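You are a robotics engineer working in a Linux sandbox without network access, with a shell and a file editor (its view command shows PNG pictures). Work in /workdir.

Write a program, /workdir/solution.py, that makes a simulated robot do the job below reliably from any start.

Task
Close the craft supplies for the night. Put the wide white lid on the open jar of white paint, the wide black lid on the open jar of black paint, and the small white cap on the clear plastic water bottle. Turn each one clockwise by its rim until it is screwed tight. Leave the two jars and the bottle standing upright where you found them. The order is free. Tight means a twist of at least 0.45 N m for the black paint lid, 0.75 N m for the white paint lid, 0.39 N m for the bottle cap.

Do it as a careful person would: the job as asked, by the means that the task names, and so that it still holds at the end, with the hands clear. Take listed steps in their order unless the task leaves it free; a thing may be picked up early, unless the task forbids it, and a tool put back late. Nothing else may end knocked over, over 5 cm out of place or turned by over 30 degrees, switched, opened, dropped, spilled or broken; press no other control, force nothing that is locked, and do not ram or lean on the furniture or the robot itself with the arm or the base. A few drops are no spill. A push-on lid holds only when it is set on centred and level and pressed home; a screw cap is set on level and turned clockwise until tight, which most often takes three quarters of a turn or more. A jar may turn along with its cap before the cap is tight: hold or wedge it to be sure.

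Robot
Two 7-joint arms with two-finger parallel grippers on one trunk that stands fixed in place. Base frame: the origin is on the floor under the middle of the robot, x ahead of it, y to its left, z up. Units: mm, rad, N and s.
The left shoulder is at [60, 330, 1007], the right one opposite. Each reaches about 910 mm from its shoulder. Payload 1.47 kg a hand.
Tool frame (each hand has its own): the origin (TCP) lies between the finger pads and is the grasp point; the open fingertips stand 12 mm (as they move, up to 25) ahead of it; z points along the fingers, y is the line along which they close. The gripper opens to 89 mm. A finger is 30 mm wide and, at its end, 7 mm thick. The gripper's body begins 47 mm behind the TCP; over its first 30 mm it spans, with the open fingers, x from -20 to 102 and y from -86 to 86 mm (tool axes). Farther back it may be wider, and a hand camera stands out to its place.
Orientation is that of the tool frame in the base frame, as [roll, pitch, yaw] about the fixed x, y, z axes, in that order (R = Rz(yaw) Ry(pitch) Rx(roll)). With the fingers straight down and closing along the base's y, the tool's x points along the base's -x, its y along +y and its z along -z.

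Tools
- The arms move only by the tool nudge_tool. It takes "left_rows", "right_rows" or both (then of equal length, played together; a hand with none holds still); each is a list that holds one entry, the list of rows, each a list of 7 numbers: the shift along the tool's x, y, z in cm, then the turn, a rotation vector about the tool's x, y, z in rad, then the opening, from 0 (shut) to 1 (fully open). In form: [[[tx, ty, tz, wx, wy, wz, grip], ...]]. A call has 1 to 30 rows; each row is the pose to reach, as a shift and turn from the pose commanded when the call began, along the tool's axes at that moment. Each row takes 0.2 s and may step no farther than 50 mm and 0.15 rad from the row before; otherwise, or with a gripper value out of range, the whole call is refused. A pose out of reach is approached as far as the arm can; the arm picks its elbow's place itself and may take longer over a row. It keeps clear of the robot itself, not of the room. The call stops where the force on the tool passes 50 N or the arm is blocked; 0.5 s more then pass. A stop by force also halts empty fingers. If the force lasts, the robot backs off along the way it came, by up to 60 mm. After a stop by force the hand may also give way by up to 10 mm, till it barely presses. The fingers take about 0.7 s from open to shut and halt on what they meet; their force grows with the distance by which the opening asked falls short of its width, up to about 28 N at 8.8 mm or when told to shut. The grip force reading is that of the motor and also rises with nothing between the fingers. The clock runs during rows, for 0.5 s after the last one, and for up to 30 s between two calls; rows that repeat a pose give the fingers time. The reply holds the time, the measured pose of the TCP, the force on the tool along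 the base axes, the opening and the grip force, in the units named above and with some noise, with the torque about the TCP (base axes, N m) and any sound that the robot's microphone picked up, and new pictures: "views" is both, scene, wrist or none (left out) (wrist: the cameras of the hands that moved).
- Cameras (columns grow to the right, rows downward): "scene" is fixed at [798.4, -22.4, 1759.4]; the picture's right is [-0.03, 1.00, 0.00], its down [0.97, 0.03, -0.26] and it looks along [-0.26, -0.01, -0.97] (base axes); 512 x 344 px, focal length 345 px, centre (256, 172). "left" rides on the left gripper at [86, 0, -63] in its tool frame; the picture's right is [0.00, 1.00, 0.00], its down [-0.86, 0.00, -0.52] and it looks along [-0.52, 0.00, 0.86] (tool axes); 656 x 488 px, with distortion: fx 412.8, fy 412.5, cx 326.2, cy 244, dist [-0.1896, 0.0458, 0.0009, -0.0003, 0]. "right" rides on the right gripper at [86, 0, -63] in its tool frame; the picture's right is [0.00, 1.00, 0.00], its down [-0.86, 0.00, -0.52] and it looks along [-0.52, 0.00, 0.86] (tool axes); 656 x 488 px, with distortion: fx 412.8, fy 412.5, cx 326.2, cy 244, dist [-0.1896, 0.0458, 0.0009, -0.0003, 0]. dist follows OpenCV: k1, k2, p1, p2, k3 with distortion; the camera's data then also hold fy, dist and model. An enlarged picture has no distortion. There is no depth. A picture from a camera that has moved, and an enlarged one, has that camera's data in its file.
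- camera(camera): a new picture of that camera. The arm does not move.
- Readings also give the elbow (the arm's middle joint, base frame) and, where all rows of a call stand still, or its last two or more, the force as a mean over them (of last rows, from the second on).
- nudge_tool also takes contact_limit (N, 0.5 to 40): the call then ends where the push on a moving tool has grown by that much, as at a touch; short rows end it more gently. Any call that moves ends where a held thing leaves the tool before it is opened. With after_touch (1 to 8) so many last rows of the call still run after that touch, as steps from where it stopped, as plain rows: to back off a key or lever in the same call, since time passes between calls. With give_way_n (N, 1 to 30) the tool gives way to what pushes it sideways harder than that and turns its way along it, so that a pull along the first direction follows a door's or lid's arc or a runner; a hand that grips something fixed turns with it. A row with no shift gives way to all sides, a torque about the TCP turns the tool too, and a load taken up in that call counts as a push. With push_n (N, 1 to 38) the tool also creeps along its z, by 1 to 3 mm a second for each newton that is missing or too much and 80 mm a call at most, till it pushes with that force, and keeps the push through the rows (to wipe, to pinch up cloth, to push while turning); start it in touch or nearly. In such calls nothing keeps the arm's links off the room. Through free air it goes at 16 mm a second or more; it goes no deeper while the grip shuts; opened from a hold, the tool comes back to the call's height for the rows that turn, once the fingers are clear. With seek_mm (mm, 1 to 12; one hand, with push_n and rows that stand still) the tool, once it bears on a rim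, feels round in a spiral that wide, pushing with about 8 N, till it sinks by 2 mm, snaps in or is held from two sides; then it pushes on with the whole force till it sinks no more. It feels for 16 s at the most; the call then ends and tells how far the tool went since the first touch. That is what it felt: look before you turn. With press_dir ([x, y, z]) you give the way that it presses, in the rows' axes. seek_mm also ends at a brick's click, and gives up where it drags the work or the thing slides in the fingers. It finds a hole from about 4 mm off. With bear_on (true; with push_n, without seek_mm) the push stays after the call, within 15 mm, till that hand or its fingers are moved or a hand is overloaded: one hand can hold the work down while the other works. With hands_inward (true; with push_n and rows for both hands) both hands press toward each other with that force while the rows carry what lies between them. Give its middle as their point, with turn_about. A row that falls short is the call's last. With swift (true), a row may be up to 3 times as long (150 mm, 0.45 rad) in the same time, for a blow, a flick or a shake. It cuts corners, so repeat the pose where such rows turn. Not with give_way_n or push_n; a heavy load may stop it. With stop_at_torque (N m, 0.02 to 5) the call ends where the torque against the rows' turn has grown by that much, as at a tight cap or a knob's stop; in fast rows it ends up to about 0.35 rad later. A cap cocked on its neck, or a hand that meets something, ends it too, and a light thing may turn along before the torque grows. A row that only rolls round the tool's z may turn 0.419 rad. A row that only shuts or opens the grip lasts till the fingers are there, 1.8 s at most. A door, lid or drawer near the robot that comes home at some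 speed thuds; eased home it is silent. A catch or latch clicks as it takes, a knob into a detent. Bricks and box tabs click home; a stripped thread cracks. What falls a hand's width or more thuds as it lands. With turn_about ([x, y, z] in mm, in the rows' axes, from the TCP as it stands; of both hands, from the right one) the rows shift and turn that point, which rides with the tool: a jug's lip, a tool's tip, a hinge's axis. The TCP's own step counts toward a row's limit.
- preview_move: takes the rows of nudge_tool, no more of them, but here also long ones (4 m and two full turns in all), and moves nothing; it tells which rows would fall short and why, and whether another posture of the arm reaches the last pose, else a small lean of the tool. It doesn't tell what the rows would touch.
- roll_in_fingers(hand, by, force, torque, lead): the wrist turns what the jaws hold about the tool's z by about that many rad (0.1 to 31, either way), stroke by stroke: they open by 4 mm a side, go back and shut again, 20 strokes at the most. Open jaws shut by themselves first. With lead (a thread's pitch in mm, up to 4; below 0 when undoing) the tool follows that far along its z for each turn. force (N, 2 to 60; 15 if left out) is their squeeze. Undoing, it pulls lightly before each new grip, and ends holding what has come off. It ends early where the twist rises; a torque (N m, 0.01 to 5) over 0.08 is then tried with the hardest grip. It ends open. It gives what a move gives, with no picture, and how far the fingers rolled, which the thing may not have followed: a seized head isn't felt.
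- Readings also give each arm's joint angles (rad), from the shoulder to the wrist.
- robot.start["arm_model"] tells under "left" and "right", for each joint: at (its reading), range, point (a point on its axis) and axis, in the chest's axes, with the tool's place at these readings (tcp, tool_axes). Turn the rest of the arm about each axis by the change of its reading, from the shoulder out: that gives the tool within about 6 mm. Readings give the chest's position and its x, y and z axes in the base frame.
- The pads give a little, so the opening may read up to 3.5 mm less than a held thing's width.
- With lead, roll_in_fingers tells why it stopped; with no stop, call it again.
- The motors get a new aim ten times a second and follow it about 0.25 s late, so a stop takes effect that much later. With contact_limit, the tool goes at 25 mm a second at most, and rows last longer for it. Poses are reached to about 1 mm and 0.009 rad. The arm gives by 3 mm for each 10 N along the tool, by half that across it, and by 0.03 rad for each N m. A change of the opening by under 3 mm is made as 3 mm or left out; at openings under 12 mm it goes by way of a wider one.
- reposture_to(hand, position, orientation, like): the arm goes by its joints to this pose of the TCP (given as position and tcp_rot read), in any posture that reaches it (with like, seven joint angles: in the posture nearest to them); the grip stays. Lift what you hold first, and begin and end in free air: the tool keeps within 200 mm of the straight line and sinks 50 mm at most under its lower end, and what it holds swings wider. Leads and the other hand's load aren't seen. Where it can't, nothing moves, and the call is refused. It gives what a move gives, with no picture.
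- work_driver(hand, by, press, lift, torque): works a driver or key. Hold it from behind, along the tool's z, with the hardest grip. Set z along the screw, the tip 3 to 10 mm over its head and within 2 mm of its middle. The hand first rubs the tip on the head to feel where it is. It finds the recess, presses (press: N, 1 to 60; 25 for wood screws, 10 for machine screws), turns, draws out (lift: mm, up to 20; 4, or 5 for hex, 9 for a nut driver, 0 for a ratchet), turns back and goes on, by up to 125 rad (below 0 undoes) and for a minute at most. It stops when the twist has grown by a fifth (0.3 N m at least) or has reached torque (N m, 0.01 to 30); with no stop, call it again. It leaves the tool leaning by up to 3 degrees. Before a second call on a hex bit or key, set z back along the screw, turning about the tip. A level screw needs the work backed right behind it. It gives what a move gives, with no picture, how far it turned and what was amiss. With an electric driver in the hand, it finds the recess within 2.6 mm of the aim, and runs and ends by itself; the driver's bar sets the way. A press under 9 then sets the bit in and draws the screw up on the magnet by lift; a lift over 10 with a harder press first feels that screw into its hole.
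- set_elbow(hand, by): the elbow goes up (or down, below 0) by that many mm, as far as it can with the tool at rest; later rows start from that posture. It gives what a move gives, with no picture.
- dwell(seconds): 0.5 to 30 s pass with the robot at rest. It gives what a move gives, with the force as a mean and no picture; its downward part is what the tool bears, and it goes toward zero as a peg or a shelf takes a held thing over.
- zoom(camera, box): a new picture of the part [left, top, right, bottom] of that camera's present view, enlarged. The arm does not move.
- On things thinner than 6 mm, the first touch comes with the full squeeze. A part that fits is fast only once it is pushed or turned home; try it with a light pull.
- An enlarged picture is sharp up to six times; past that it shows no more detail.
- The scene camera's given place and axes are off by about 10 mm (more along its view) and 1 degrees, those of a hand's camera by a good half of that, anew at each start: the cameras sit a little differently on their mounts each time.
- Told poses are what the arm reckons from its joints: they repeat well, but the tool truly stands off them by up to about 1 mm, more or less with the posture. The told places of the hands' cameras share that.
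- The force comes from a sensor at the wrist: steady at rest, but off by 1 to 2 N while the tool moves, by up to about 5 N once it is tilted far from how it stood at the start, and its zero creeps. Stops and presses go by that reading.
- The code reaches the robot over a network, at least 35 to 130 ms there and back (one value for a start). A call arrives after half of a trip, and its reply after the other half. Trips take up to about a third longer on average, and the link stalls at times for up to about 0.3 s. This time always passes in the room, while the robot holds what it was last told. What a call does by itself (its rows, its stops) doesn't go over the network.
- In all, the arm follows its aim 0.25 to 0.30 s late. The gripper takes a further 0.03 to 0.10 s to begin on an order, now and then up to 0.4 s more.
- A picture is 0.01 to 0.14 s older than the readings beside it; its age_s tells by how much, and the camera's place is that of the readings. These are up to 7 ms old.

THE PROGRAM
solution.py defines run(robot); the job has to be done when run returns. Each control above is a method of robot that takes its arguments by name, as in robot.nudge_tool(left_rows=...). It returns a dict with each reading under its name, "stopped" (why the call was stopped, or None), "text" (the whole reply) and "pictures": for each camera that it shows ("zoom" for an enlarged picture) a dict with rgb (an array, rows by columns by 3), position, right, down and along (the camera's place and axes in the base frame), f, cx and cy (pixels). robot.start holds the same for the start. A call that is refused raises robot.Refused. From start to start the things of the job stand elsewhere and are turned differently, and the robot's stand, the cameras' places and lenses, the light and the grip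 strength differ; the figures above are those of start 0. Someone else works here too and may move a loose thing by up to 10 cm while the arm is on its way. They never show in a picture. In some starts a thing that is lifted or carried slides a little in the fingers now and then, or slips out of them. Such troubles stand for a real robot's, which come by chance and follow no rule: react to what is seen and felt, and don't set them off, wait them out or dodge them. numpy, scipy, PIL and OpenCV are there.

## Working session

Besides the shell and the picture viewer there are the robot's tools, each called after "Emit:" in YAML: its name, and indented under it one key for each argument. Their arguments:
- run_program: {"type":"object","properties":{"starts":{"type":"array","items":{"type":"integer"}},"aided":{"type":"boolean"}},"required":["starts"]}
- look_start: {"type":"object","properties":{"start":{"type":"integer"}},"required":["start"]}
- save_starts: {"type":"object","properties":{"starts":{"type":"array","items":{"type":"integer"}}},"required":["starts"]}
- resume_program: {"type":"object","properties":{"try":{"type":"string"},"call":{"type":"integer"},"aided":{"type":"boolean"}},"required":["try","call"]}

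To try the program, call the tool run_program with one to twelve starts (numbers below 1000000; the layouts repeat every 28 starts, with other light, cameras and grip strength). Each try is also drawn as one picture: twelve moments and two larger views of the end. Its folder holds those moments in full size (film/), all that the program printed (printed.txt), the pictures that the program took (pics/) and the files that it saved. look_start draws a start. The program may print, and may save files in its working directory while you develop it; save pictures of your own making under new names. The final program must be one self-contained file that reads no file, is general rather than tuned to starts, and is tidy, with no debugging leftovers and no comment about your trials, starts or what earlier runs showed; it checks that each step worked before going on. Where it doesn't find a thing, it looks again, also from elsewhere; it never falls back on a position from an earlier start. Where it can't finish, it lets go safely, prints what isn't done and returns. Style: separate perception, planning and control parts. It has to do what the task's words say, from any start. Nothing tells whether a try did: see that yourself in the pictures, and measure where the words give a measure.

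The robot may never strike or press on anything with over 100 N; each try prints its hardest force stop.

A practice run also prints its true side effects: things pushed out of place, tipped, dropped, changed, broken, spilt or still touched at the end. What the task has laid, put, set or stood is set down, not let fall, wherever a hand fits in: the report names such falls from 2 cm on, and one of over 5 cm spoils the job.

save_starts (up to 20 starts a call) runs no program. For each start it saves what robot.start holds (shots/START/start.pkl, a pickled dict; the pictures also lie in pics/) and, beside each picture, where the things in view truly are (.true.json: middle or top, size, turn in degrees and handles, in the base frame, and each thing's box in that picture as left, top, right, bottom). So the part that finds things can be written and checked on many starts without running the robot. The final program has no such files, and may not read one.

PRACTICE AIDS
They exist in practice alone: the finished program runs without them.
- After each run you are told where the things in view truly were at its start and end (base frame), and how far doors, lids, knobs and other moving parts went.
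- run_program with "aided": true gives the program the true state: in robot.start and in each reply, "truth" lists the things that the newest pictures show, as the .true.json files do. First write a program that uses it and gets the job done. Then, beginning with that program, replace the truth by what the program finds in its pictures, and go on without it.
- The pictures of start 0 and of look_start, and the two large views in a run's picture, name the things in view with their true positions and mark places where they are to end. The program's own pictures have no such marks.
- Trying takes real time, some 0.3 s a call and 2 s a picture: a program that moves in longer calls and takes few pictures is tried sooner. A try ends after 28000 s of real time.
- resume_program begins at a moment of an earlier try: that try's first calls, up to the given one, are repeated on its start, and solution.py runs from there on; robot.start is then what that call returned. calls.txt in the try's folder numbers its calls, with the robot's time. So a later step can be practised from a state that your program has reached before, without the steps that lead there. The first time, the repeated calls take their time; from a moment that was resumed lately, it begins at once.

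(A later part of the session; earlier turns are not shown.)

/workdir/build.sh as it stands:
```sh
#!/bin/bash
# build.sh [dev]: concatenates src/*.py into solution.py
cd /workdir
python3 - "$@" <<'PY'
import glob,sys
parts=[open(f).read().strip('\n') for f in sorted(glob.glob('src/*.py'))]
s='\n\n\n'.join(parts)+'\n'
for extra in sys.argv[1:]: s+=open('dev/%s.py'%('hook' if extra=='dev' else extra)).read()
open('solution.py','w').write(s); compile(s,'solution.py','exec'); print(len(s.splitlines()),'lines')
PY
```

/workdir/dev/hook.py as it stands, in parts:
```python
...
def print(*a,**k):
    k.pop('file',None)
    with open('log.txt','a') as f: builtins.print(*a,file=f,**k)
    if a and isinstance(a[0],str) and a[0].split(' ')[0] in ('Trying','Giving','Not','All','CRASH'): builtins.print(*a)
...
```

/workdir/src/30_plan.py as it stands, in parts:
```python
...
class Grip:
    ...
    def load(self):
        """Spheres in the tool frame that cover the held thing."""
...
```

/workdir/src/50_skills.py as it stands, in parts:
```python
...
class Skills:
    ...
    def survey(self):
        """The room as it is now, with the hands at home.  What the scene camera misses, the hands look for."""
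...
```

```bash
cd /workdir && cat src/60_job.py dev/hook.py dev/x4.py tmp/sum.py
```

```text
# =============================================================================
# The job
# =============================================================================

class Work:
    """Looks, does the next step that can be done, clears the hands, and looks again.

    For each container that has been carried, places tells where it was found and
    turns how far it has been turned since.
    """
    PATIENCE = 10

    def __init__(self, robot):
        self.skills = Skills(robot)
        self.planner = self.skills.planner
        self.mishaps = Trouble, robot.Refused
        self.room = None
        self.tight, self.unseen = set(), set()
        self.places, self.turns = {}, Counter()
        self.failures = Counter()

    def do(self):
        for hand in HANDS:
            self.skills.park(hand)
        self.skills.calibrate()
        for _ in range(50):
            self.look()
            plan = self.choose()
            if plan is None:
                return
            self.attempt(plan)

    def attempt(self, plan):
        closing = isinstance(plan, Closing)
        first = plan.hold if closing else plan.pick
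        try:
            (self.close if closing else self.carry)(plan)
        except self.mishaps as mishap:
            print(f"Trying again, because {mishap}.")
            self.failures[first.name] += 1
            if not isinstance(mishap, Slip):
                self.planner.failed += [grasp for grasp in (first, plan.pick) if grasp]
        self.clear_hands(other(first.hand) if closing else first.hand)

    def look(self):
        """Survey the table.  A container that is not found again is still kept clear of."""
        room = self.skills.survey()
        self.unseen = set(LID_OF) - set(room.feet)
        for name in self.unseen & set(self.room.feet if self.room else ()):
            room = room.moved(name, self.room.feet[name])
        self.room = room

    def clear_hands(self, first):
        """Take both hands home; if one is in the other's way, in the other order."""
        for leader in (first, first, other(first), first):
            try:
                for hand in (leader, other(leader)):
                    self.skills.withdraw(hand, self.room)
                return
            except self.mishaps as mishap:
                print(f"Trying again, because {mishap}.")
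        raise Trouble("the hands cannot be taken home")

    def misplaced(self):
        return [name for name, place in self.places.items()
                if np.linalg.norm((self.room.feet[name] - place)[:2]) > 12.0 or abs(self.turns[name]) > rad(15)]

    def choose(self):
        """The next plan, or None.  Failing that, the clutter is taken to be lower, and then old plans are tried again."""
        for self.room.clutter.tallest in reversed(Clutter.LEVELS):
            plan = next(filter(None, self.plans()), None)
            if plan:
                return plan
        if not self.planner.failed:
            return None
        self.planner.failed = []
        return self.choose()

    def plans(self):
        """The best first: finish what is begun, work in place before carrying, and the jars before the bottle."""
        room, away = self.room, self.misplaced()
        jobs = [job for job in JOBS if job.container not in self.tight and job.container in room.feet
                and (job.lid in room.feet or job.container in self.skills.closed)
                and self.failures[job.container] < self.PATIENCE]
        for name in away:
            if name not in [job.container for job in jobs] and self.failures[name] < 2 * self.PATIENCE:
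                yield self.planner.plan_return(name, self.places[name], self.turns[name], room)
        for group in ([job for job in jobs if job.container in away],
                      *([job for job in jobs if job.container not in away and SHAPES[job.container] == shape]
                        for shape in (JAR, BOTTLE))):
            yield from (self.planner.plan_closing(job, room) for job in group)
            yield from (self.planner.plan_work_spot(job, room) for job in group)

    def close(self, plan):
        try:
            self.skills.close(plan, self.room)
        finally:
            if plan.job.container in self.skills.closed:
                self.room = self.room.without(plan.job.lid)
        self.tight.add(plan.job.container)

    def carry(self, plan):
        """Carry a container, and keep its first place and its turn in mind."""
        pick = plan.pick
        foot = self.skills.reach(pick, self.room, plan.way)
        self.places.setdefault(pick.name, np.r_[foot[:2], self.room.table])
        try:
            self.skills.carry(plan)
        finally:
            pose = self.skills.hands.pose(pick.hand)
            self.turns[pick.name] += pose[3] - pick.heading
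            self.room = self.room.moved(pick.name, np.r_[pick.grip.foot(pose)[:2], self.room.table])

    def left_undone(self):
        return ([f"the {job.lid} is not screwed tight" for job in JOBS if job.container not in self.tight]
                + [f"the {name} is not back in its place" for name in self.misplaced()]
                + [f"the {name} is not seen to stand upright" for name in sorted(self.unseen)])


def run(robot):
    work = Work(robot)
    try:
        work.do()
    except work.mishaps as mishap:
        print(f"Giving up, because {mishap}.")
        with suppress(*work.mishaps):
            work.skills.let_go()
    undone = work.left_undone()
    print("Not done: " + "; ".join(undone) + "." if undone else "All three lids are screwed tight.")


# ---- development hooks -------------------------------------------------------
import pickle, time, traceback
np.set_printoptions(precision=1, suppress=True, linewidth=220)
NAMES={'white paint jar':'white jar','black paint jar':'black jar','water bottle':'bottle','white paint lid':'white lid','black paint lid':'black lid','bottle cap':'cap'}
import builtins
def print(*a,**k):
    k.pop('file',None)
    with open('log.txt','a') as f: builtins.print(*a,file=f,**k)
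    if a and isinstance(a[0],str) and a[0].split(' ')[0] in ('Trying','Giving','Not','All','CRASH'): builtins.print(*a)
G={'n':0,'truth':{},'calls':0}
def T(): return 'c%d t%.0f'%(G['calls'],G['H'].readings['time_s'])
def true(name):
    t=G['truth'].get(name); return t and 'TRUE %s yaw %s tilt %s z %s'%(t['centre'][:2],t['yaw'],t['tilt'],t['foot_top_z'])
def tfoot(name):
    t=G['truth'].get(name); return np.array([*t['centre'][:2],t['foot_top_z'][0]]) if t else np.full(3,np.nan)
class Spy:
    def __init__(s,r): s.r=r; s.start=r.start; s.Refused=r.Refused
    def __getattr__(s,k):
        f=getattr(s.r,k)
        def g(**a):
            rep=f(**a); G['calls']+=1
            if rep.get('pictures'): G['pic']=list(rep['pictures'].values())[0]
            if rep.get('truth'):
                tr=rep['truth']['things'] if isinstance(rep['truth'],dict) else rep['truth']
                if rep.get('pictures'): G['truth']={NAMES[t['name']]:t for t in tr if t['name'] in NAMES} if k=='camera' else {**G['truth'],**{NAMES[t['name']]:t for t in tr if t['name'] in NAMES}}
            snd=[v for kk,v in rep.items() if 'sound' in kk and v]
            if snd: print('   SOUND',snd,T())
            if rep.get('stopped') and 'contact_limit' not in a and 'stop_at_torque' not in a: print('   STOP',rep['stopped'],T())
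            return rep
        return g
def wrapm(cls,name,after=None,before=None):
    f=getattr(cls,name)
    def g(self,*a,**k):
        t=time.time()
        if before: before(self,*a)
        r=f(self,*a,**k); G['dt']=time.time()-t
        if after: after(self,r,*a)
        return r
    setattr(cls,name,g)
def keep(tag,**k):
    G['n']+=1; p={kk:v for kk,v in G['pic'].items()}; pickle.dump(dict(pic=p,errors=G['E'].errors,table=G['E'].table,truth=G['truth'],**k),open('%02d_%s.pkl'%(G['n'],tag),'wb'))
def init_hook(self,r,robot): G['H'],G['E'],G['S']=self.hands,self.eyes,self
wrapm(Skills,'__init__',init_hook)
wrapm(Eyes,'calibrate',lambda s,r,*a:print('calibrated table %.1f'%s.table,s.errors['left'][:3],s.errors['right'][:3],T()))
def survey_hook(s,r):
    print('survey',{n:(np.round(f[:2]).tolist(),round(float(np.linalg.norm((f-tfoot(n))[:2])),1)) for n,f in r.feet.items()},T())
    G['n']+=1; pickle.dump(dict(table=r.table,feet=r.feet,clutter=r.clutter.__dict__,closed=set(s.closed),scene=G['scene'],errors=s.eyes.errors),open('%02d_survey.pkl'%G['n'],'wb'))
wrapm(Skills,'survey',survey_hook)
_op=overhead_picture
def overhead_picture(views,table):
    p=_op(views,table)
    if len(views)>1: G['scene']={**p,'rgb':p['rgb'].round().astype(np.uint8)}
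    return p
def choose_hook(s,r):
    if r:
        p=r; d=np.degrees; G["room"]=s.room; G["carried"]=() if isinstance(p,Closing) else (p.pick.name,); r=[(p.hold if isinstance(p,Closing) else p.pick).name]
        if isinstance(p,Closing): print('== close',r[0],'hold',p.hold.hand,'%.0f t%.0f'%(d(p.hold.heading),d(p.hold.grip.tilt)),'lean %.0f'%(d(p.grip.tilt)-90),'stroke',d(p.stroke),'pick',p.pick and '%.0f'%d(p.pick.heading),end='')
        else: print('== carry',r[0],p.pick.hand,'t%.0f'%d(p.pick.grip.tilt),d([p.pick.heading,p.way[-1][3]]),'to',p.pick.grip.foot(p.way[-1])[:2],'lift %.0f'%(p.pick.grip.foot(p.way[0])[2]-s.room.table),len(p.way),end='')
        print(' tallest',s.room.clutter.tallest,'plan %.1fs'%G['dt'])
wrapm(Work,'choose',choose_hook)
_fn=fit_near
def fit_near(view,looks,guess,reach):
    f=_fn(view,looks,guess,reach); G['score']=np.nan if f is None else fit_scores(view,looks,lattice(f,np.eye(3),1.,.25)).max(); G['seen']=f; G['guess']=guess
    if f is None: keep('notfound',guess=guess,reach=reach)
    return f
wrapm(Eyes,'locate',lambda s,r,h,n,c,g:print('  locate',n,'moved',r-g,'err',r-tfoot(n),'score %.2f'%G['score']))
def reach_hook(s,r,p,room,*a):
    dq=np.abs(s.hands.joints(p.hand)-p.joints).max()
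    if dq>0.15: print('DEVIATE %.2f'%dq,p.hand,np.round(s.hands.joints(p.hand),2).tolist(),np.round(p.joints,2).tolist())
def play_hook(s,r,h,*a):
    if 'room' not in G: return
    sp=link_spheres(*G['S'].planner.arms[h].frames(s.joints(h))[2:])
    room=G['room'].without(*G.get('carried',()))
    if not room.is_clear(sp,0.0,0.0) and G.get('near')!=G['n']:
        G['near']=G['n']; print('NEAR',h,[m for m in (-5,-10,-20) if not room.is_clear(sp,m,m)],T())
wrapm(Hands,'play',play_hook)
wrapm(Hands,'rise',lambda s,r,h,z:print('RISE',h,s.pose(h),T()))
_mv0=Hands.move
def _move(s,hand,wps,*a):
    p0=s.pose(hand)
    try: return _mv0(s,hand,wps,*a)
    except Trouble:
        with np.printoptions(precision=2): print('MOVEFAIL from',p0,'to',np.array(wps)[-1],'ended',s.pose(hand),s.joints(hand),[l for l in s.readings['text'].splitlines() if not l.startswith(('left_','right_','chest','time'))])
        raise
Hands.move=_move
wrapm(Skills,'reach',reach_hook,lambda s,*a:G.update(pecks=[],weights=[],turned=0))
def shut_hook(s,r,h,name):
    if G.get('lastshut')!=(name,len(G['pecks'])>0): print('  grasped',name,'w',s.hands.width(h),'gf',s.hands.readings[h+'_grip_force'],'F',s.hands.readings[h+'_ft_force'],T())
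    G['lastshut']=(name,len(G['pecks'])>0)
wrapm(Skills,'shut_on',shut_hook)
wrapm(Hands,'weigh',lambda s,r,h:G['weights'].append(r))
wrapm(Eyes,'sag',lambda s,r,h,n,c,f:print('  sag',r,'true %.0f'%(f-tfoot(n))[2]))
def again_hook(s,r,h,n,f):
    S=G['S']; l=S.loads[h]; keep('hover',frame=S.hands.frame(h),hand=h,name=l.name,grip=(l.grip.height,l.grip.tilt,l.grip.point),taken_at=l.taken_at)
    G['rim']=np.r_[r[:2],l.grip.foot(l.taken_at)[2]+SHAPES[n].height]; t=G['truth'].get(l.name)
    if t: print('  held',l.name,'slid',np.r_[t['centre'][:2],np.mean(t['foot_top_z'])-l.grip.shape.height/2]-l.grip.foot(S.hands.pose(h)),'tilt',t['tilt'],T())
wrapm(Eyes,'look_again',again_hook)
wrapm(Skills,'tap',lambda s,r,*a:G['pecks'].append(r-G['rim']))
_so=Skills.set_on
def set_on(s,plan,foot):
    job=plan.job
    try: return _so(s,plan,foot)
    finally: print('  SETON',job.lid,'pecks',len(G['pecks'])-2,'at',G['pecks'][-1][:2] if G['pecks'] else '','z',np.array([p[2] for p in G['pecks']]),T())
Skills.set_on=set_on
wrapm(Hands,'twist',lambda s,r,h,a:G.setdefault('tw',[]).append(r))
def stroke_hook(s,r,h,a,sw):
    G['turned']+=np.degrees(G['h0']-s.hands.pose(h)[3]); G.setdefault('strokes',[]).append((round(s.hands.readings[h+'_wrist_torque'][2]-G['tw'][-1],2),s.hands.readings[h+'_ft_force'][2],int(r)))
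wrapm(Skills,'stroke',stroke_hook,lambda s,h,*a:G.update(h0=s.hands.pose(h)[3]))
def tighten_hook(s,r,h,axis,zero,needed,last):
    print('  strokes turned %.0f'%G['turned'],G.pop('strokes',None)); print('  TIGHTEN',r,'needed',needed,'zero %.2f'%zero,' '.join('%.2f'%(t-zero) for t in G['tw']),'F',s.hands.readings[h+'_ft_force'],T())
wrapm(Skills,'tighten',tighten_hook,lambda s,*a:G.update(tw=[]))
wrapm(Skills,'set_down',lambda s,r,h:print('  set down',s.around[h][1],'weights',np.array(G['weights'][1:])-G['weights'][:1],T()))
_run=run
def run(robot):
    t=time.time()
    try: _run(Spy(robot))
    except Exception: print('CRASH',traceback.format_exc())
    print('END',T(),'real %.0f'%(time.time()-t))


X={}
def once(k):
    if k in X: return False
    X[k]=1; print('INJECT',k,T()); return True
def case():
    p=G['S'].eyes.robot.start['left_position']
    return min(POS,key=lambda n:np.linalg.norm(np.array(POS[n])-p))
_sv=Skills.survey
def survey(s):
    r=_sv(s)
    if case()==3 and once('moved lid'): r=r.moved('black lid',r.feet['black lid']+[-40,-30,0])
    if case()==15 and once('moved jar'): r=r.moved('black jar',r.feet['black jar']+[0,40,0])
    return r
Skills.survey=survey
_st=Skills.stroke
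def stroke(s,h,a,sw):
    r=_st(s,h,a,sw)
    if case()==3 and once('abort stroke'): raise Trouble('injected')
    return r
Skills.stroke=stroke
_so2=Skills.set_on
def set_on(s,plan,foot):
    job,hand,grip,heading=plan.job,plan.pick.hand,plan.grip,plan.stroke[0]
    if case() in (3,20) and (case()==20 or job.lid!='black lid') and once('false hit '+job.lid):
        rim=np.r_[foot[:2],grip.foot(s.loads[hand].taken_at)[2]+SHAPES[job.container].height]
        a=heading+(0 if case()==3 else 2.4)
        reached=s.tap(hand,rim+(3.0 if case()==3 else 4.5)*np.array([np.cos(a),np.sin(a),0]),heading,12.0); print('  at',reached-rim)
        s.release(hand); return reached
    if case()==18 and once('tilt '+job.lid):
        rim=np.r_[foot[:2],grip.foot(s.loads[hand].taken_at)[2]+SHAPES[job.container].height]
        g=replace(grip,tilt=grip.tilt+rad(8 if job.lid=='white lid' else -10)); s.loads[hand].grip=g
    return _so2(s,plan,foot)
Skills.set_on=set_on
_tk=Skills.take
def take(s,plan,way):
    w=_tk(s,plan,way)
    if case()==15 and plan.name in ('white lid','cap') and once('drop '+plan.name):
        s.hands.move(plan.hand,w[:1] if plan.name=='cap' else [w[0],shifted(w[0],50*UP)]); s.hands.set_opening(plan.hand,plan.grip.opening); s.hands.set_opening(plan.hand,0.); raise Trouble('dropped')
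    return w
Skills.take=take
POS={3: [379.3, 98.5, 1165.5], 15: [363.8, 145.5, 1160.1], 20: [412.8, 210.2, 1152.8], 18: [360.3, 153.3, 1165.7]}
import sys,glob,re,numpy as np
fs=[f for a in sys.argv[1:] for f in sorted(glob.glob(f'/workdir/runs/{a}*/log.txt'),key=lambda f:int(re.search(r'start(\d+)',f)[1]))]
for f in fs:
    L=open(f).read().splitlines(); out=[]
    for l in L:
        w=l.split()
        if not w: continue
        if w[0]=='==': out.append('| '+w[1][:5]+' '+w[2]+(' T'+l.split('tallest ')[1][:2] if 'tallest 50' not in l else '')+(' L'+l.split('lift ')[1][:2] if 'lift' in l and 'lift 12' not in l else '')+(' %.0fs'%float(l.split('plan ')[1][:-1]) if float(l.split('plan ')[1][:-1])>10 else ''))
        elif w[0]=='held':
            m=re.search(r'slid \[(.*?)\] tilt (\d+)',l); v=max(abs(float(x)) for x in m[1].split())
            if v>3 or int(m[2])>3: out.append('(slid %.0f/%s)'%(v,m[2]))
        elif w[0]=='SETON': out.append('p'+re.search(r'pecks (-?\d+)',l)[1])
        elif w[0]=='strokes': out.append(w[2]+'d')
        elif w[0]=='TIGHTEN':
            tw=[float(x) for x in l.split('zero ')[1].split(' F')[0].split()[1:]] or [0]; out.append('%s%.2f/%d'%('' if w[1]=='True' else '!',max(tw),len(tw)))
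        elif w[0] in('Trying','Giving','STOP','SOUND','CRASH','Not','DEVIATE','NEAR','RISE','MOVEFAIL'): out.append('<<'+l.strip().replace('Trying again, because the ','')[:18 if w[0]=='DEVIATE' else 70]+'>>')
    gf=[float(x) for x in re.findall(r'gf ([\d.]+)',' '.join(L))]
    sc=min([(float(m[2]),m[1]) for m in re.finditer(r'locate (.*?) moved.*score ([\d.]+)','\n'.join(L))] or [0])
    print(f.split('/')[-2].replace('start',''),sc,' '.join(out).replace('close ','').replace('carry ','>').replace(' | ','|'))
```

```bash
cd /workdir && ./build.sh && cp -r src tmp/src_ctx5 && grep -c truth solution.py
```

```text
1642 lines
0
```

Emit:
run_program:
  starts: [100,101,102,103,104,105,106,107,108,109,110,111]
  aided: false

```text
start 100: the program ran to its end; ended at 668 s after 415 calls; force stops 0; side effects: none; picture: runs/031_start100/film.png
truly, at the start (base frame, mm): white paint jar middle [628.0, 208.0, 793.0], turned -92.0 degrees; black paint jar middle [584.0, -132.0, 793.0], turned 163.0 degrees; water bottle middle [828.0, -7.0, 854.0], turned -173.0 degrees; white paint lid middle [530.0, 120.0, 766.0], turned -90.0 degrees; black paint lid middle [530.0, -220.0, 766.0], turned -90.0 degrees
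truly, at the end (base frame, mm): white paint jar middle [629.0, 208.0, 793.0], turned -92.0 degrees; black paint jar middle [585.0, -132.0, 793.0], turned 163.0 degrees; water bottle middle [829.0, -7.0, 854.0], turned -174.0 degrees; white paint lid middle [629.0, 208.0, 823.0], turned 126.0 degrees; black paint lid middle [585.0, -132.0, 823.0], turned 7.0 degrees
truly, parts that move: loaded glue stick slides from 0 (shut) to 126 (open) mm: 0 at the start, 0 to 0 on the way, 0 at the end
All three lids are screwed tight.

start 101: the program ran to its end; ended at 670 s after 430 calls; force stops 0; side effects: none; picture: runs/031_start101/film.png
truly, at the start (base frame, mm): white paint jar middle [605.0, 35.0, 793.0], turned -81.0 degrees; black paint jar middle [474.0, -31.0, 793.0], turned -122.0 degrees; water bottle middle [576.0, -65.0, 854.0], turned -162.0 degrees; white paint lid middle [530.0, 120.0, 766.0], turned -90.0 degrees; black paint lid middle [530.0, -220.0, 766.0], turned -90.0 degrees
truly, at the end (base frame, mm): white paint jar middle [606.0, 36.0, 793.0], turned -92.0 degrees; black paint jar middle [474.0, -32.0, 793.0], turned -123.0 degrees; water bottle middle [576.0, -65.0, 854.0], turned -162.0 degrees; bottle cap middle [576.0, -65.0, 944.0], turned 13.0 degrees
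truly, parts that move: loaded glue stick slides from 0 (shut) to 126 (open) mm: 0 at the start, 0 to 0 on the way, 0 at the end
All three lids are screwed tight.

start 102: the program ran to its end; ended at 445 s after 272 calls; force stops 0; side effects: none; picture: runs/031_start102/film.png
truly, at the start (base frame, mm): white paint jar middle [476.0, 193.0, 793.0], turned -141.0 degrees; black paint jar middle [508.0, -269.0, 793.0], turned 97.0 degrees; water bottle middle [602.0, -81.0, 854.0], turned -180.0 degrees; white paint lid middle [580.0, 170.0, 766.0], turned -90.0 degrees; black paint lid middle [580.0, -170.0, 766.0], turned -90.0 degrees
truly, at the end (base frame, mm): white paint jar middle [477.0, 193.0, 793.0], turned -141.0 degrees; black paint jar middle [507.0, -270.0, 793.0], turned 96.0 degrees; water bottle middle [602.0, -81.0, 854.0], turned -179.0 degrees; black paint lid middle [507.0, -270.0, 823.0], turned 32.0 degrees; white paint lid middle [477.0, 193.0, 823.0], turned 17.0 degrees; bottle cap middle [602.0, -81.0, 944.0], turned 23.0 degrees
truly, parts that move: loaded glue stick slides from 0 (shut) to 126 (open) mm: 0 at the start, 0 to 0 on the way, 0 at the end; glue gun trigger turns from 0 (shut) to 17 (open) degrees: -0 at the start, -0 to -0 on the way, -0 at the end
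All three lids are screwed tight.

start 103: the program ran to its end; ended at 474 s after 266 calls; force stops 0; side effects: none; picture: runs/031_start103/film.png
truly, at the start (base frame, mm): white paint jar middle [570.0, 248.0, 793.0], turned 67.0 degrees; black paint jar middle [389.0, -215.0, 793.0], turned -154.0 degrees; water bottle middle [610.0, -83.0, 854.0], turned -171.0 degrees; black paint lid middle [480.0, -220.0, 766.0], turned -90.0 degrees; bottle cap middle [620.0, -180.0, 768.0], turned -90.0 degrees; white paint lid middle [480.0, 120.0, 766.0], turned -90.0 degrees; high digit cube middle [695.0, -245.0, 774.0], turned -73.0 degrees
truly, at the end (base frame, mm): white paint jar middle [573.0, 247.0, 793.0], turned 54.0 degrees; black paint jar middle [389.0, -215.0, 793.0], turned -155.0 degrees; water bottle middle [610.0, -84.0, 854.0], turned -172.0 degrees; black paint lid middle [389.0, -215.0, 823.0], turned 4.0 degrees; white paint lid middle [573.0, 247.0, 823.0], turned 123.0 degrees; bottle cap middle [610.0, -84.0, 944.0], turned 10.0 degrees
truly, parts that move: loaded glue stick slides from 0 (shut) to 126 (open) mm: 0 at the start, 0 to 0 on the way, 0 at the end; glue gun trigger turns from 0 (shut) to 17 (open) degrees: -0 at the start, -0 to -0 on the way, -0 at the end
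All three lids are screwed tight.

start 104: the program ran to its end; ended at 457 s after 278 calls; force stops 0; side effects: none; picture: runs/031_start104/film.png
truly, at the start (base frame, mm): white paint jar middle [441.0, 86.0, 793.0], turned 22.0 degrees; black paint jar middle [448.0, -147.0, 793.0], turned 6.0 degrees; water bottle middle [654.0, 60.0, 854.0], turned 113.0 degrees; black paint lid middle [530.0, -170.0, 766.0], turned -90.0 degrees; white paint lid middle [530.0, 170.0, 766.0], turned -90.0 degrees
truly, at the end (base frame, mm): white paint jar middle [441.0, 86.0, 793.0], turned 22.0 degrees; black paint jar middle [448.0, -147.0, 793.0], turned 6.0 degrees; water bottle middle [654.0, 60.0, 854.0], turned 112.0 degrees; black paint lid middle [448.0, -147.0, 823.0], turned 17.0 degrees; white paint lid middle [441.0, 86.0, 823.0], turned 14.0 degrees
truly, parts that move: loaded glue stick slides from 0 (shut) to 126 (open) mm: 0 at the start, 0 to 0 on the way, 0 at the end; glue gun trigger turns from 0 (shut) to 17 (open) degrees: -0 at the start, -0 to -0 on the way, -0 at the end
All three lids are screwed tight.

start 105: the program ran to its end; ended at 569 s after 340 calls; force stops 0; side effects: none; picture: runs/031_start105/film.png
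truly, at the start (base frame, mm): white paint jar middle [318.0, 70.0, 793.0], turned 14.0 degrees; black paint jar middle [395.0, -240.0, 793.0], turned 26.0 degrees; water bottle middle [733.0, 46.0, 854.0], turned -170.0 degrees; white paint lid middle [380.0, 220.0, 766.0], turned -90.0 degrees; black paint lid middle [380.0, -120.0, 766.0], turned -90.0 degrees; wood offcut middle [569.0, 141.0, 764.0], turned -105.0 degrees; bottle cap middle [520.0, -80.0, 768.0], turned -90.0 degrees; wood offcut middle [595.0, 193.0, 764.0], turned -50.0 degrees; high digit cube middle [595.0, -145.0, 774.0], turned -73.0 degrees; blank plaque middle [585.0, 330.0, 766.0], turned -86.0 degrees
truly, at the end (base frame, mm): white paint jar middle [318.0, 71.0, 793.0], turned 9.0 degrees; black paint jar middle [396.0, -241.0, 793.0], turned 24.0 degrees; water bottle middle [734.0, 46.0, 854.0], turned -179.0 degrees; black paint lid middle [396.0, -241.0, 823.0], turned 20.0 degrees; blank plaque middle [585.0, 330.0, 766.0], turned -86.0 degrees; white paint lid middle [318.0, 71.0, 823.0], turned 10.0 degrees; rough plaque middle [580.0, 530.0, 766.0], turned -95.0 degrees; glue gun cord middle [585.0, -559.0, 768.0]
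truly, parts that move: loaded glue stick slides from 0 (shut) to 126 (open) mm: 0 at the start, 0 to 0 on the way, 0 at the end; glue gun trigger turns from 0 (shut) to 17 (open) degrees: -0 at the start, -0 to -0 on the way, -0 at the end; feed carriage slides from 0 (shut) to 5 (open) mm: -0 at the start, -0 to -0 on the way, -0 at the end
All three lids are screwed tight.

start 106: the program ran to its end; ended at 738 s after 488 calls; force stops 0; side effects: none; picture: runs/031_start106/film.png
truly, at the start (base frame, mm): white paint jar middle [658.0, 165.0, 793.0], turned 176.0 degrees; black paint jar middle [621.0, -9.0, 793.0], turned 33.0 degrees; water bottle middle [737.0, -76.0, 854.0], turned 86.0 degrees; black paint lid middle [530.0, -120.0, 766.0], turned -90.0 degrees
truly, at the end (base frame, mm): white paint jar middle [658.0, 165.0, 793.0], turned 175.0 degrees; black paint jar middle [621.0, -9.0, 793.0], turned 32.0 degrees; water bottle middle [739.0, -74.0, 854.0], turned 86.0 degrees
truly, parts that move: loaded glue stick slides from 0 (shut) to 126 (open) mm: 0 at the start, 0 to 0 on the way, 0 at the end; glue gun trigger turns from 0 (shut) to 17 (open) degrees: -0 at the start, -0 to -0 on the way, -0 at the end
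All three lids are screwed tight.

start 107: the program ran to its end; ended at 950 s after 659 calls; force stops 0; side effects: none; picture: runs/031_start107/film.png
truly, at the start (base frame, mm): white paint jar middle [592.0, 280.0, 793.0], turned -104.0 degrees; black paint jar middle [797.0, 31.0, 793.0], turned 100.0 degrees; water bottle middle [737.0, -103.0, 854.0], turned -180.0 degrees; black paint lid middle [530.0, -170.0, 766.0], turned -90.0 degrees; white paint lid middle [530.0, 170.0, 766.0], turned -90.0 degrees
truly, at the end (base frame, mm): white paint jar middle [593.0, 280.0, 793.0], turned -112.0 degrees; black paint jar middle [797.0, 31.0, 793.0], turned 110.0 degrees; water bottle middle [739.0, -102.0, 854.0], turned -177.0 degrees; white paint lid middle [593.0, 280.0, 823.0], turned 8.0 degrees
truly, parts that move: loaded glue stick slides from 0 (shut) to 126 (open) mm: 0 at the start, 0 to 0 on the way, 0 at the end; glue gun trigger turns from 0 (shut) to 17 (open) degrees: -0 at the start, -0 to -0 on the way, -0 at the end
Trying again, because the black jar slid down in the fingers.
Trying again, because the black jar slid down in the fingers.
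Trying again, because the left hand was stopped: stopped in row 12 (left hand): the held thing left the tool; the commanded pose is now the measured one.
Trying again, because the bottle slid down in the fingers.
Trying again, because the bottle slid down in the fingers.
Trying again, because the bottle slid down in the fingers.
All three lids are screwed tight.

start 108: the program ran to its end; ended at 832 s after 500 calls; force stops 0; side effects: none; picture: runs/031_start108/film.png
truly, at the start (base frame, mm): white paint jar middle [664.0, -3.0, 793.0], turned -160.0 degrees; black paint jar middle [559.0, -77.0, 793.0], turned -89.0 degrees; water bottle middle [798.0, -37.0, 854.0], turned -169.0 degrees; black paint lid middle [580.0, -170.0, 766.0], turned -90.0 degrees; white paint lid middle [580.0, 170.0, 766.0], turned -90.0 degrees
truly, at the end (base frame, mm): white paint jar middle [663.0, -3.0, 793.0], turned -162.0 degrees; black paint jar middle [559.0, -77.0, 793.0], turned -90.0 degrees; water bottle middle [797.0, -37.0, 854.0], turned -175.0 degrees
truly, parts that move: loaded glue stick slides from 0 (shut) to 126 (open) mm: 0 at the start, 0 to 0 on the way, 0 at the end; glue gun trigger turns from 0 (shut) to 17 (open) degrees: -0 at the start, -0 to -0 on the way, -0 at the end
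Trying again, because the white lid does not go on as it sits in the fingers.
Trying again, because the bottle slid down in the fingers.
All three lids are screwed tight.

start 109: the program ran to its end; ended at 736 s after 464 calls; force stops 0; side effects: none; picture: runs/031_start109/film.png
truly, at the start (base frame, mm): white paint jar middle [408.0, 47.0, 793.0], turned 110.0 degrees; black paint jar middle [387.0, -40.0, 793.0], turned 87.0 degrees; water bottle middle [607.0, 85.0, 854.0], turned 170.0 degrees; black paint lid middle [480.0, -120.0, 766.0], turned -90.0 degrees; white paint lid middle [480.0, 220.0, 766.0], turned -90.0 degrees; bottle cap middle [620.0, -80.0, 768.0], turned -90.0 degrees
truly, at the end (base frame, mm): white paint jar middle [408.0, 47.0, 793.0], turned 94.0 degrees; black paint jar middle [386.0, -39.0, 793.0], turned 87.0 degrees; water bottle middle [607.0, 84.0, 854.0], turned 170.0 degrees; bottle cap middle [607.0, 84.0, 944.0], turned 2.0 degrees; white paint lid middle [408.0, 47.0, 823.0], turned 39.0 degrees; black paint lid middle [386.0, -39.0, 823.0], turned 25.0 degrees
truly, parts that move: loaded glue stick slides from 0 (shut) to 126 (open) mm: 0 at the start, 0 to 0 on the way, 0 at the end; glue gun trigger turns from 0 (shut) to 17 (open) degrees: -0 at the start, -0 to -0 on the way, -0 at the end
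Trying again, because the white jar slid down in the fingers.
All three lids are screwed tight.

start 110: the program ran to its end; ended at 580 s after 360 calls; force stops 0; side effects: none; picture: runs/031_start110/film.png
truly, at the start (base frame, mm): white paint jar middle [404.0, 12.0, 793.0], turned 156.0 degrees; black paint jar middle [589.0, -225.0, 793.0], turned -99.0 degrees; water bottle middle [608.0, 84.0, 854.0], turned 84.0 degrees; white paint lid middle [480.0, 220.0, 766.0], turned -90.0 degrees; black paint lid middle [480.0, -120.0, 766.0], turned -90.0 degrees; bottle cap middle [620.0, -80.0, 768.0], turned -90.0 degrees; wood offcut middle [669.0, 141.0, 764.0], turned -105.0 degrees
truly, at the end (base frame, mm): white paint jar middle [403.0, 14.0, 793.0], turned 144.0 degrees; black paint jar middle [587.0, -226.0, 793.0], turned -99.0 degrees; water bottle middle [607.0, 83.0, 854.0], turned 84.0 degrees; black paint lid middle [587.0, -226.0, 823.0], turned 10.0 degrees; bottle cap middle [607.0, 83.0, 944.0], turned 3.0 degrees
truly, parts that move: loaded glue stick slides from 0 (shut) to 126 (open) mm: 0 at the start, 0 to 0 on the way, 0 at the end; glue gun trigger turns from 0 (shut) to 17 (open) degrees: -0 at the start, -0 to -0 on the way, -0 at the end
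All three lids are screwed tight.

start 111: the program ran to its end; ended at 771 s after 523 calls; force stops 0; side effects: none; picture: runs/031_start111/film.png
truly, at the start (base frame, mm): white paint jar middle [548.0, 279.0, 793.0], turned 140.0 degrees; black paint jar middle [549.0, 50.0, 793.0], turned 31.0 degrees; water bottle middle [863.0, 159.0, 854.0], turned -19.0 degrees; black paint lid middle [530.0, -170.0, 766.0], turned -90.0 degrees; white paint lid middle [530.0, 170.0, 766.0], turned -90.0 degrees
truly, at the end (base frame, mm): white paint jar middle [549.0, 278.0, 793.0], turned 148.0 degrees; black paint jar middle [548.0, 49.0, 793.0], turned 30.0 degrees; water bottle middle [863.0, 158.0, 854.0], turned -12.0 degrees; white paint lid middle [549.0, 278.0, 823.0], turned 17.0 degrees
truly, parts that move: loaded glue stick slides from 0 (shut) to 126 (open) mm: 0 at the start, 0 to 0 on the way, 0 at the end; glue gun trigger turns from 0 (shut) to 17 (open) degrees: -0 at the start, -0 to -0 on the way, -0 at the end
Trying again, because the bottle slid down in the fingers.
All three lids are screwed tight.
```

```bash
cd /workdir && ls runs/031_start107 runs/031_start107/film && python3 -c "
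from PIL import Image
im=Image.open('runs/031_start107/film.png'); print(im.size)"
```

```text
runs/031_start107:
calls.txt
film
film.png
pics
printed.txt
solution.py

runs/031_start107/film:
00_0s.png
01_40s.png
02_76s.png
03_117s.png
04_170s.png
05_237s.png
06_295s.png
07_407s.png
08_563s.png
09_697s.png
10_816s.png
11_950s.png
(1280, 1000)
```

View /workdir/runs/031_start107/film.png

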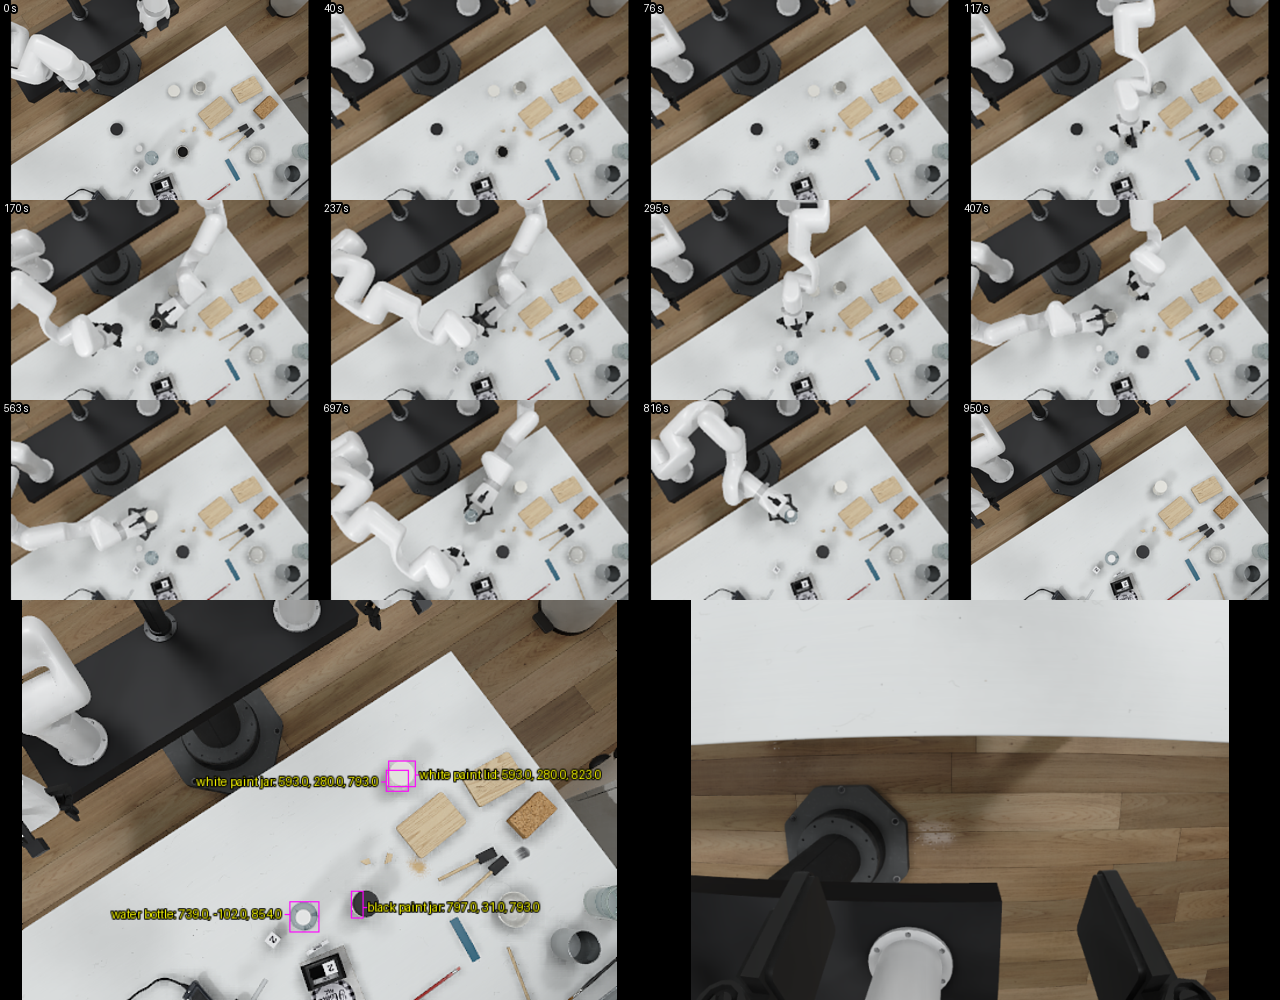

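```bash
cd /workdir && cat > tmp/ends.py <<'E'
import sys,glob,re
from PIL import Image,ImageDraw
ds=[d for a in sys.argv[1:] for d in sorted(glob.glob(f'/workdir/runs/{a}_*'),key=lambda f:int(re.search(r'start(\d+)',f)[1]))]
ims=[]
for d in ds:
    f=sorted(glob.glob(d+'/film/*.png'))[-1]; im=Image.open(f).convert('RGB'); w,h=im.size
    im=im.crop((int(w*.25),int(h*.25),int(w*.85),int(h*.95))).resize((440,344),Image.LANCZOS); ImageDraw.Draw(im).text((4,4),d.split('/')[-1],fill='red'); ims.append(im)
n=(len(ims)+3)//4; out=Image.new('RGB',(1760,344*n))
for i,im in enumerate(ims): out.paste(im,(440*(i%4),344*(i//4)))
out.save('/workdir/tmp/ends.png'); print(w,h)
E
python3 tmp/ends.py 031; head -5 runs/031_start107/calls.txt | cut -c1-300; grep -n "left the tool" runs/031_start107/calls.txt | cut -c1-300
```

```text
640 400
1 3.2 s reposture_to
2 4.3 s nudge_tool
3 7.6 s reposture_to
4 8.8 s nudge_tool
5 11.5 s nudge_tool
```

View /workdir/tmp/ends.png

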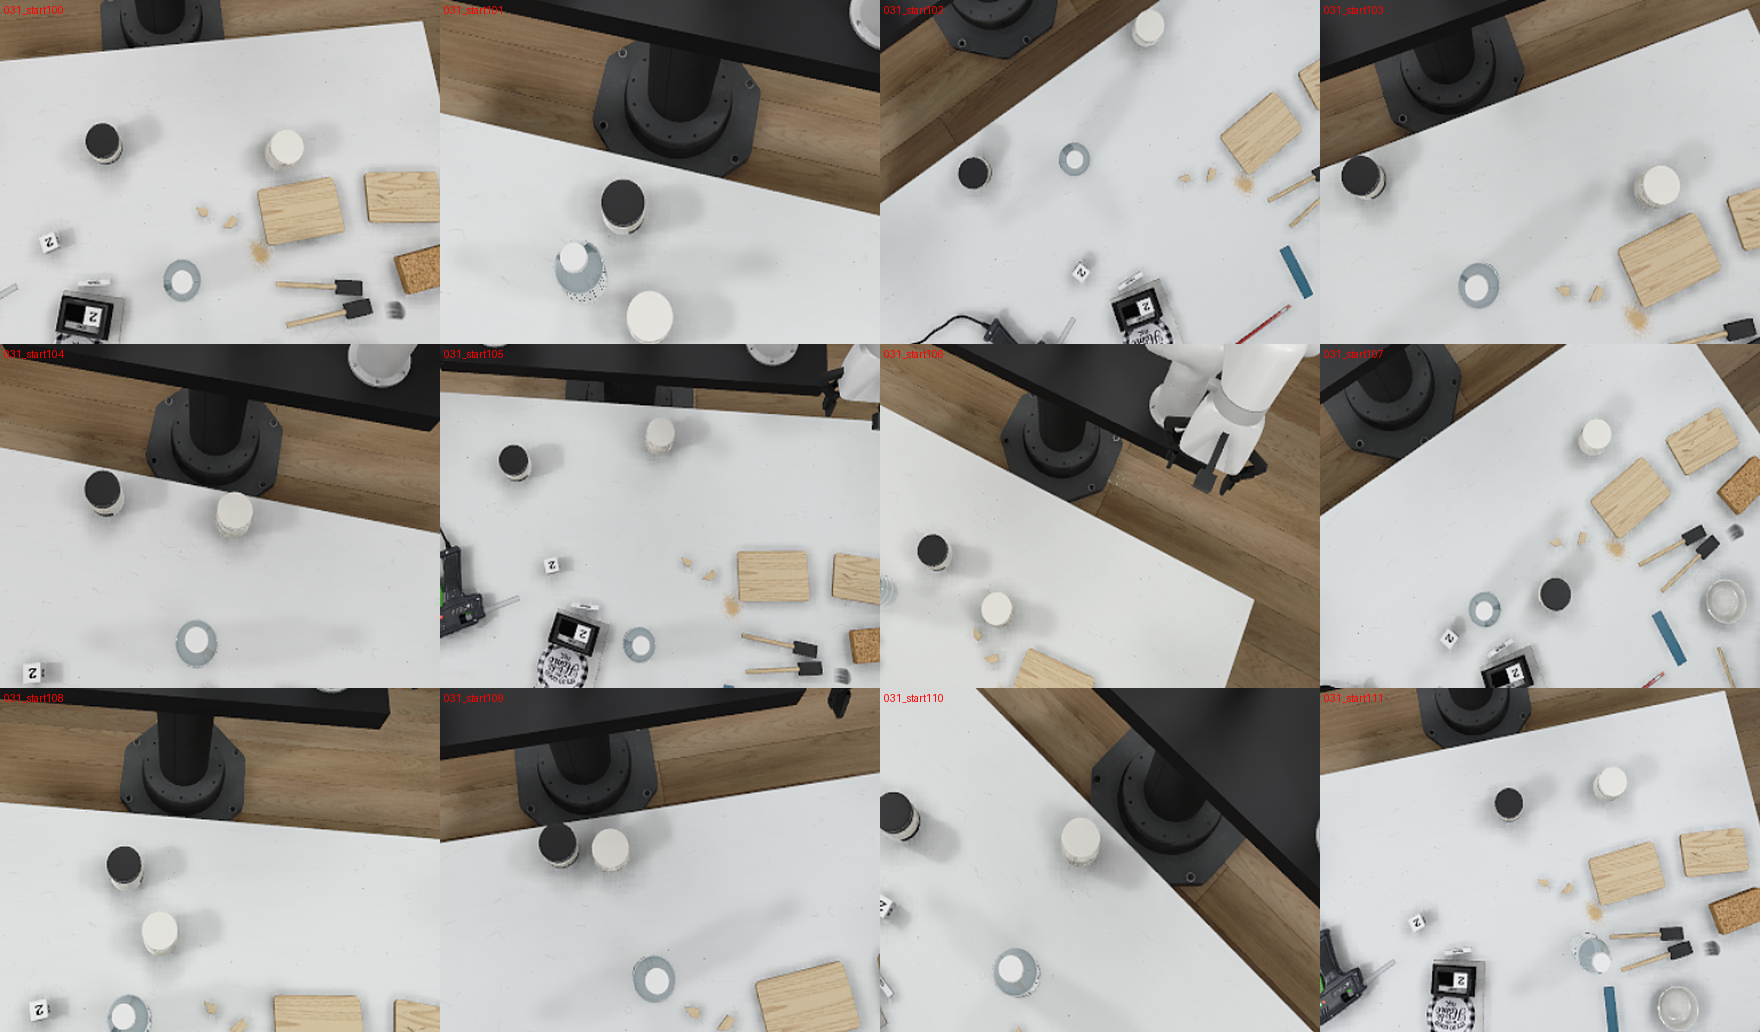

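```bash
cd /workdir && ls runs/028_start20/*.pkl runs/030_start57/*.pkl | tr '\n' ' '; grep -n "locate black lid" runs/028_start20/log.txt | head; ls runs/028_start20/pics | wc -l; ls runs/028_start20/pics | grep png | tr '\n' ' ' | cut -c1-2500; python3 - <<'E'
import pickle,glob,numpy as np
from PIL import Image
ims=[Image.open(sorted(glob.glob('/workdir/runs/031_start106/film/*.png'))[-1]).convert('RGB').crop((60,120,360,400))]
for run,xy in (('028_start20',(524,-233)),('030_start57',None)):
    f=sorted(glob.glob(f'/workdir/runs/{run}/*survey.pkl'))[-1]; d=pickle.load(open(f,'rb'))
    ims.append(Image.fromarray(d['scene']['rgb']))
out=Image.new('RGB',(2000,760)); x=0
for im in ims: out.paste(im,(x,0)); x+=im.size[0]
out.save('/workdir/tmp/a.png')
E
```

```text
runs/028_start20/01_survey.pkl runs/028_start20/02_hover.pkl runs/028_start20/03_survey.pkl runs/028_start20/04_hover.pkl runs/028_start20/05_survey.pkl runs/028_start20/06_hover.pkl runs/028_start20/07_survey.pkl runs/028_start20/08_hover.pkl runs/028_start20/09_survey.pkl runs/028_start20/10_survey.pkl runs/028_start20/11_hover.pkl runs/028_start20/12_survey.pkl runs/028_start20/13_survey.pkl runs/028_start20/14_hover.pkl runs/028_start20/15_survey.pkl runs/028_start20/16_survey.pkl runs/030_start57/01_survey.pkl runs/030_start57/02_hover.pkl runs/030_start57/03_survey.pkl runs/030_start57/04_hover.pkl runs/030_start57/05_survey.pkl runs/030_start57/06_survey.pkl runs/030_start57/07_survey.pkl runs/030_start57/08_survey.pkl 7:  locate black lid moved [-0.6  0.3 -1.2] err [ 0.2 -0.2 -1. ] score 0.53
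8:  locate black lid moved [-0.3  0.4 -0.2] err [-0.1  0.1 -1.2] score 0.49
20:  locate black lid moved [-0.6  0.3 -0.8] err [-0.7 -0.8 -0.6] score 0.52
21:  locate black lid moved [-0.6  0.4 -0.3] err [-1.3 -0.5 -1. ] score 0.50
33:  locate black lid moved [-1.   0.3 -0.8] err [-0.1 -0.4 -0.6] score 0.53
34:  locate black lid moved [-0.4  0.2 -0.2] err [-0.4 -0.3 -0.9] score 0.50
64:  locate black lid moved [-1.4  0.1 -1. ] err [-0.7 -0.9 -0.8] score 0.52
65:  locate black lid moved [-0.8  0.1 -0.2] err [-1.5 -0.8 -1. ] score 0.51
81:  locate black lid moved [ 0.8  1.1 -0.6] err [ 1.7  0.1 -0.4] score 0.55
82:  locate black lid moved [0.3 0.1 0.1] err [ 2.   0.2 -0.3] score 0.54
186
000_left.png 000_right.png 000_scene.png 007_left.png 010_left.png 012_left.png 014_left.png 019_right.png 022_right.png 024_right.png 026_right.png 030_zoom.png 031_zoom.png 032_zoom.png 033_zoom.png 034_zoom.png 036_zoom.png 037_zoom.png 038_zoom.png 042_left.png 045_left.png 050_right.png 052_right.png 057_right.png 086_zoom.png 087_zoom.png 088_zoom.png 089_zoom.png 093_left.png 095_left.png 100_right.png 103_right.png 108_right.png 216_zoom.png 217_zoom.png 218_zoom.png 219_zoom.png 221_left.png 224_left.png 228_right.png 230_right.png 235_right.png 337_zoom.png 338_zoom.png 339_zoom.png 340_zoom.png 343_right.png 345_right.png 350_left.png 352_left.png 356_left.png 422_zoom.png 423_zoom.png 424_zoom.png 425_zoom.png 427_right.png 429_right.png 451_zoom.png 452_zoom.png 453_zoom.png 454_zoom.png 457_left.png 459_left.png 464_right.png 466_right.png 470_right.png 569_zoom.png 570_zoom.png 571_zoom.png 572_zoom.png 574_right.png 576_right.png 594_zoom.png 595_zoom.png 596_zoom.png 597_zoom.png 599_right.png 601_right.png 606_left.png 608_left.png 615_left.png 715_zoom.png 716_zoom.png 717_zoom.png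 718_zoom.png 720_right.png 722_right.png 739_zoom.png 740_zoom.png 741_zoom.png 742_zoom.png 745_right.png 747_right.png 
```

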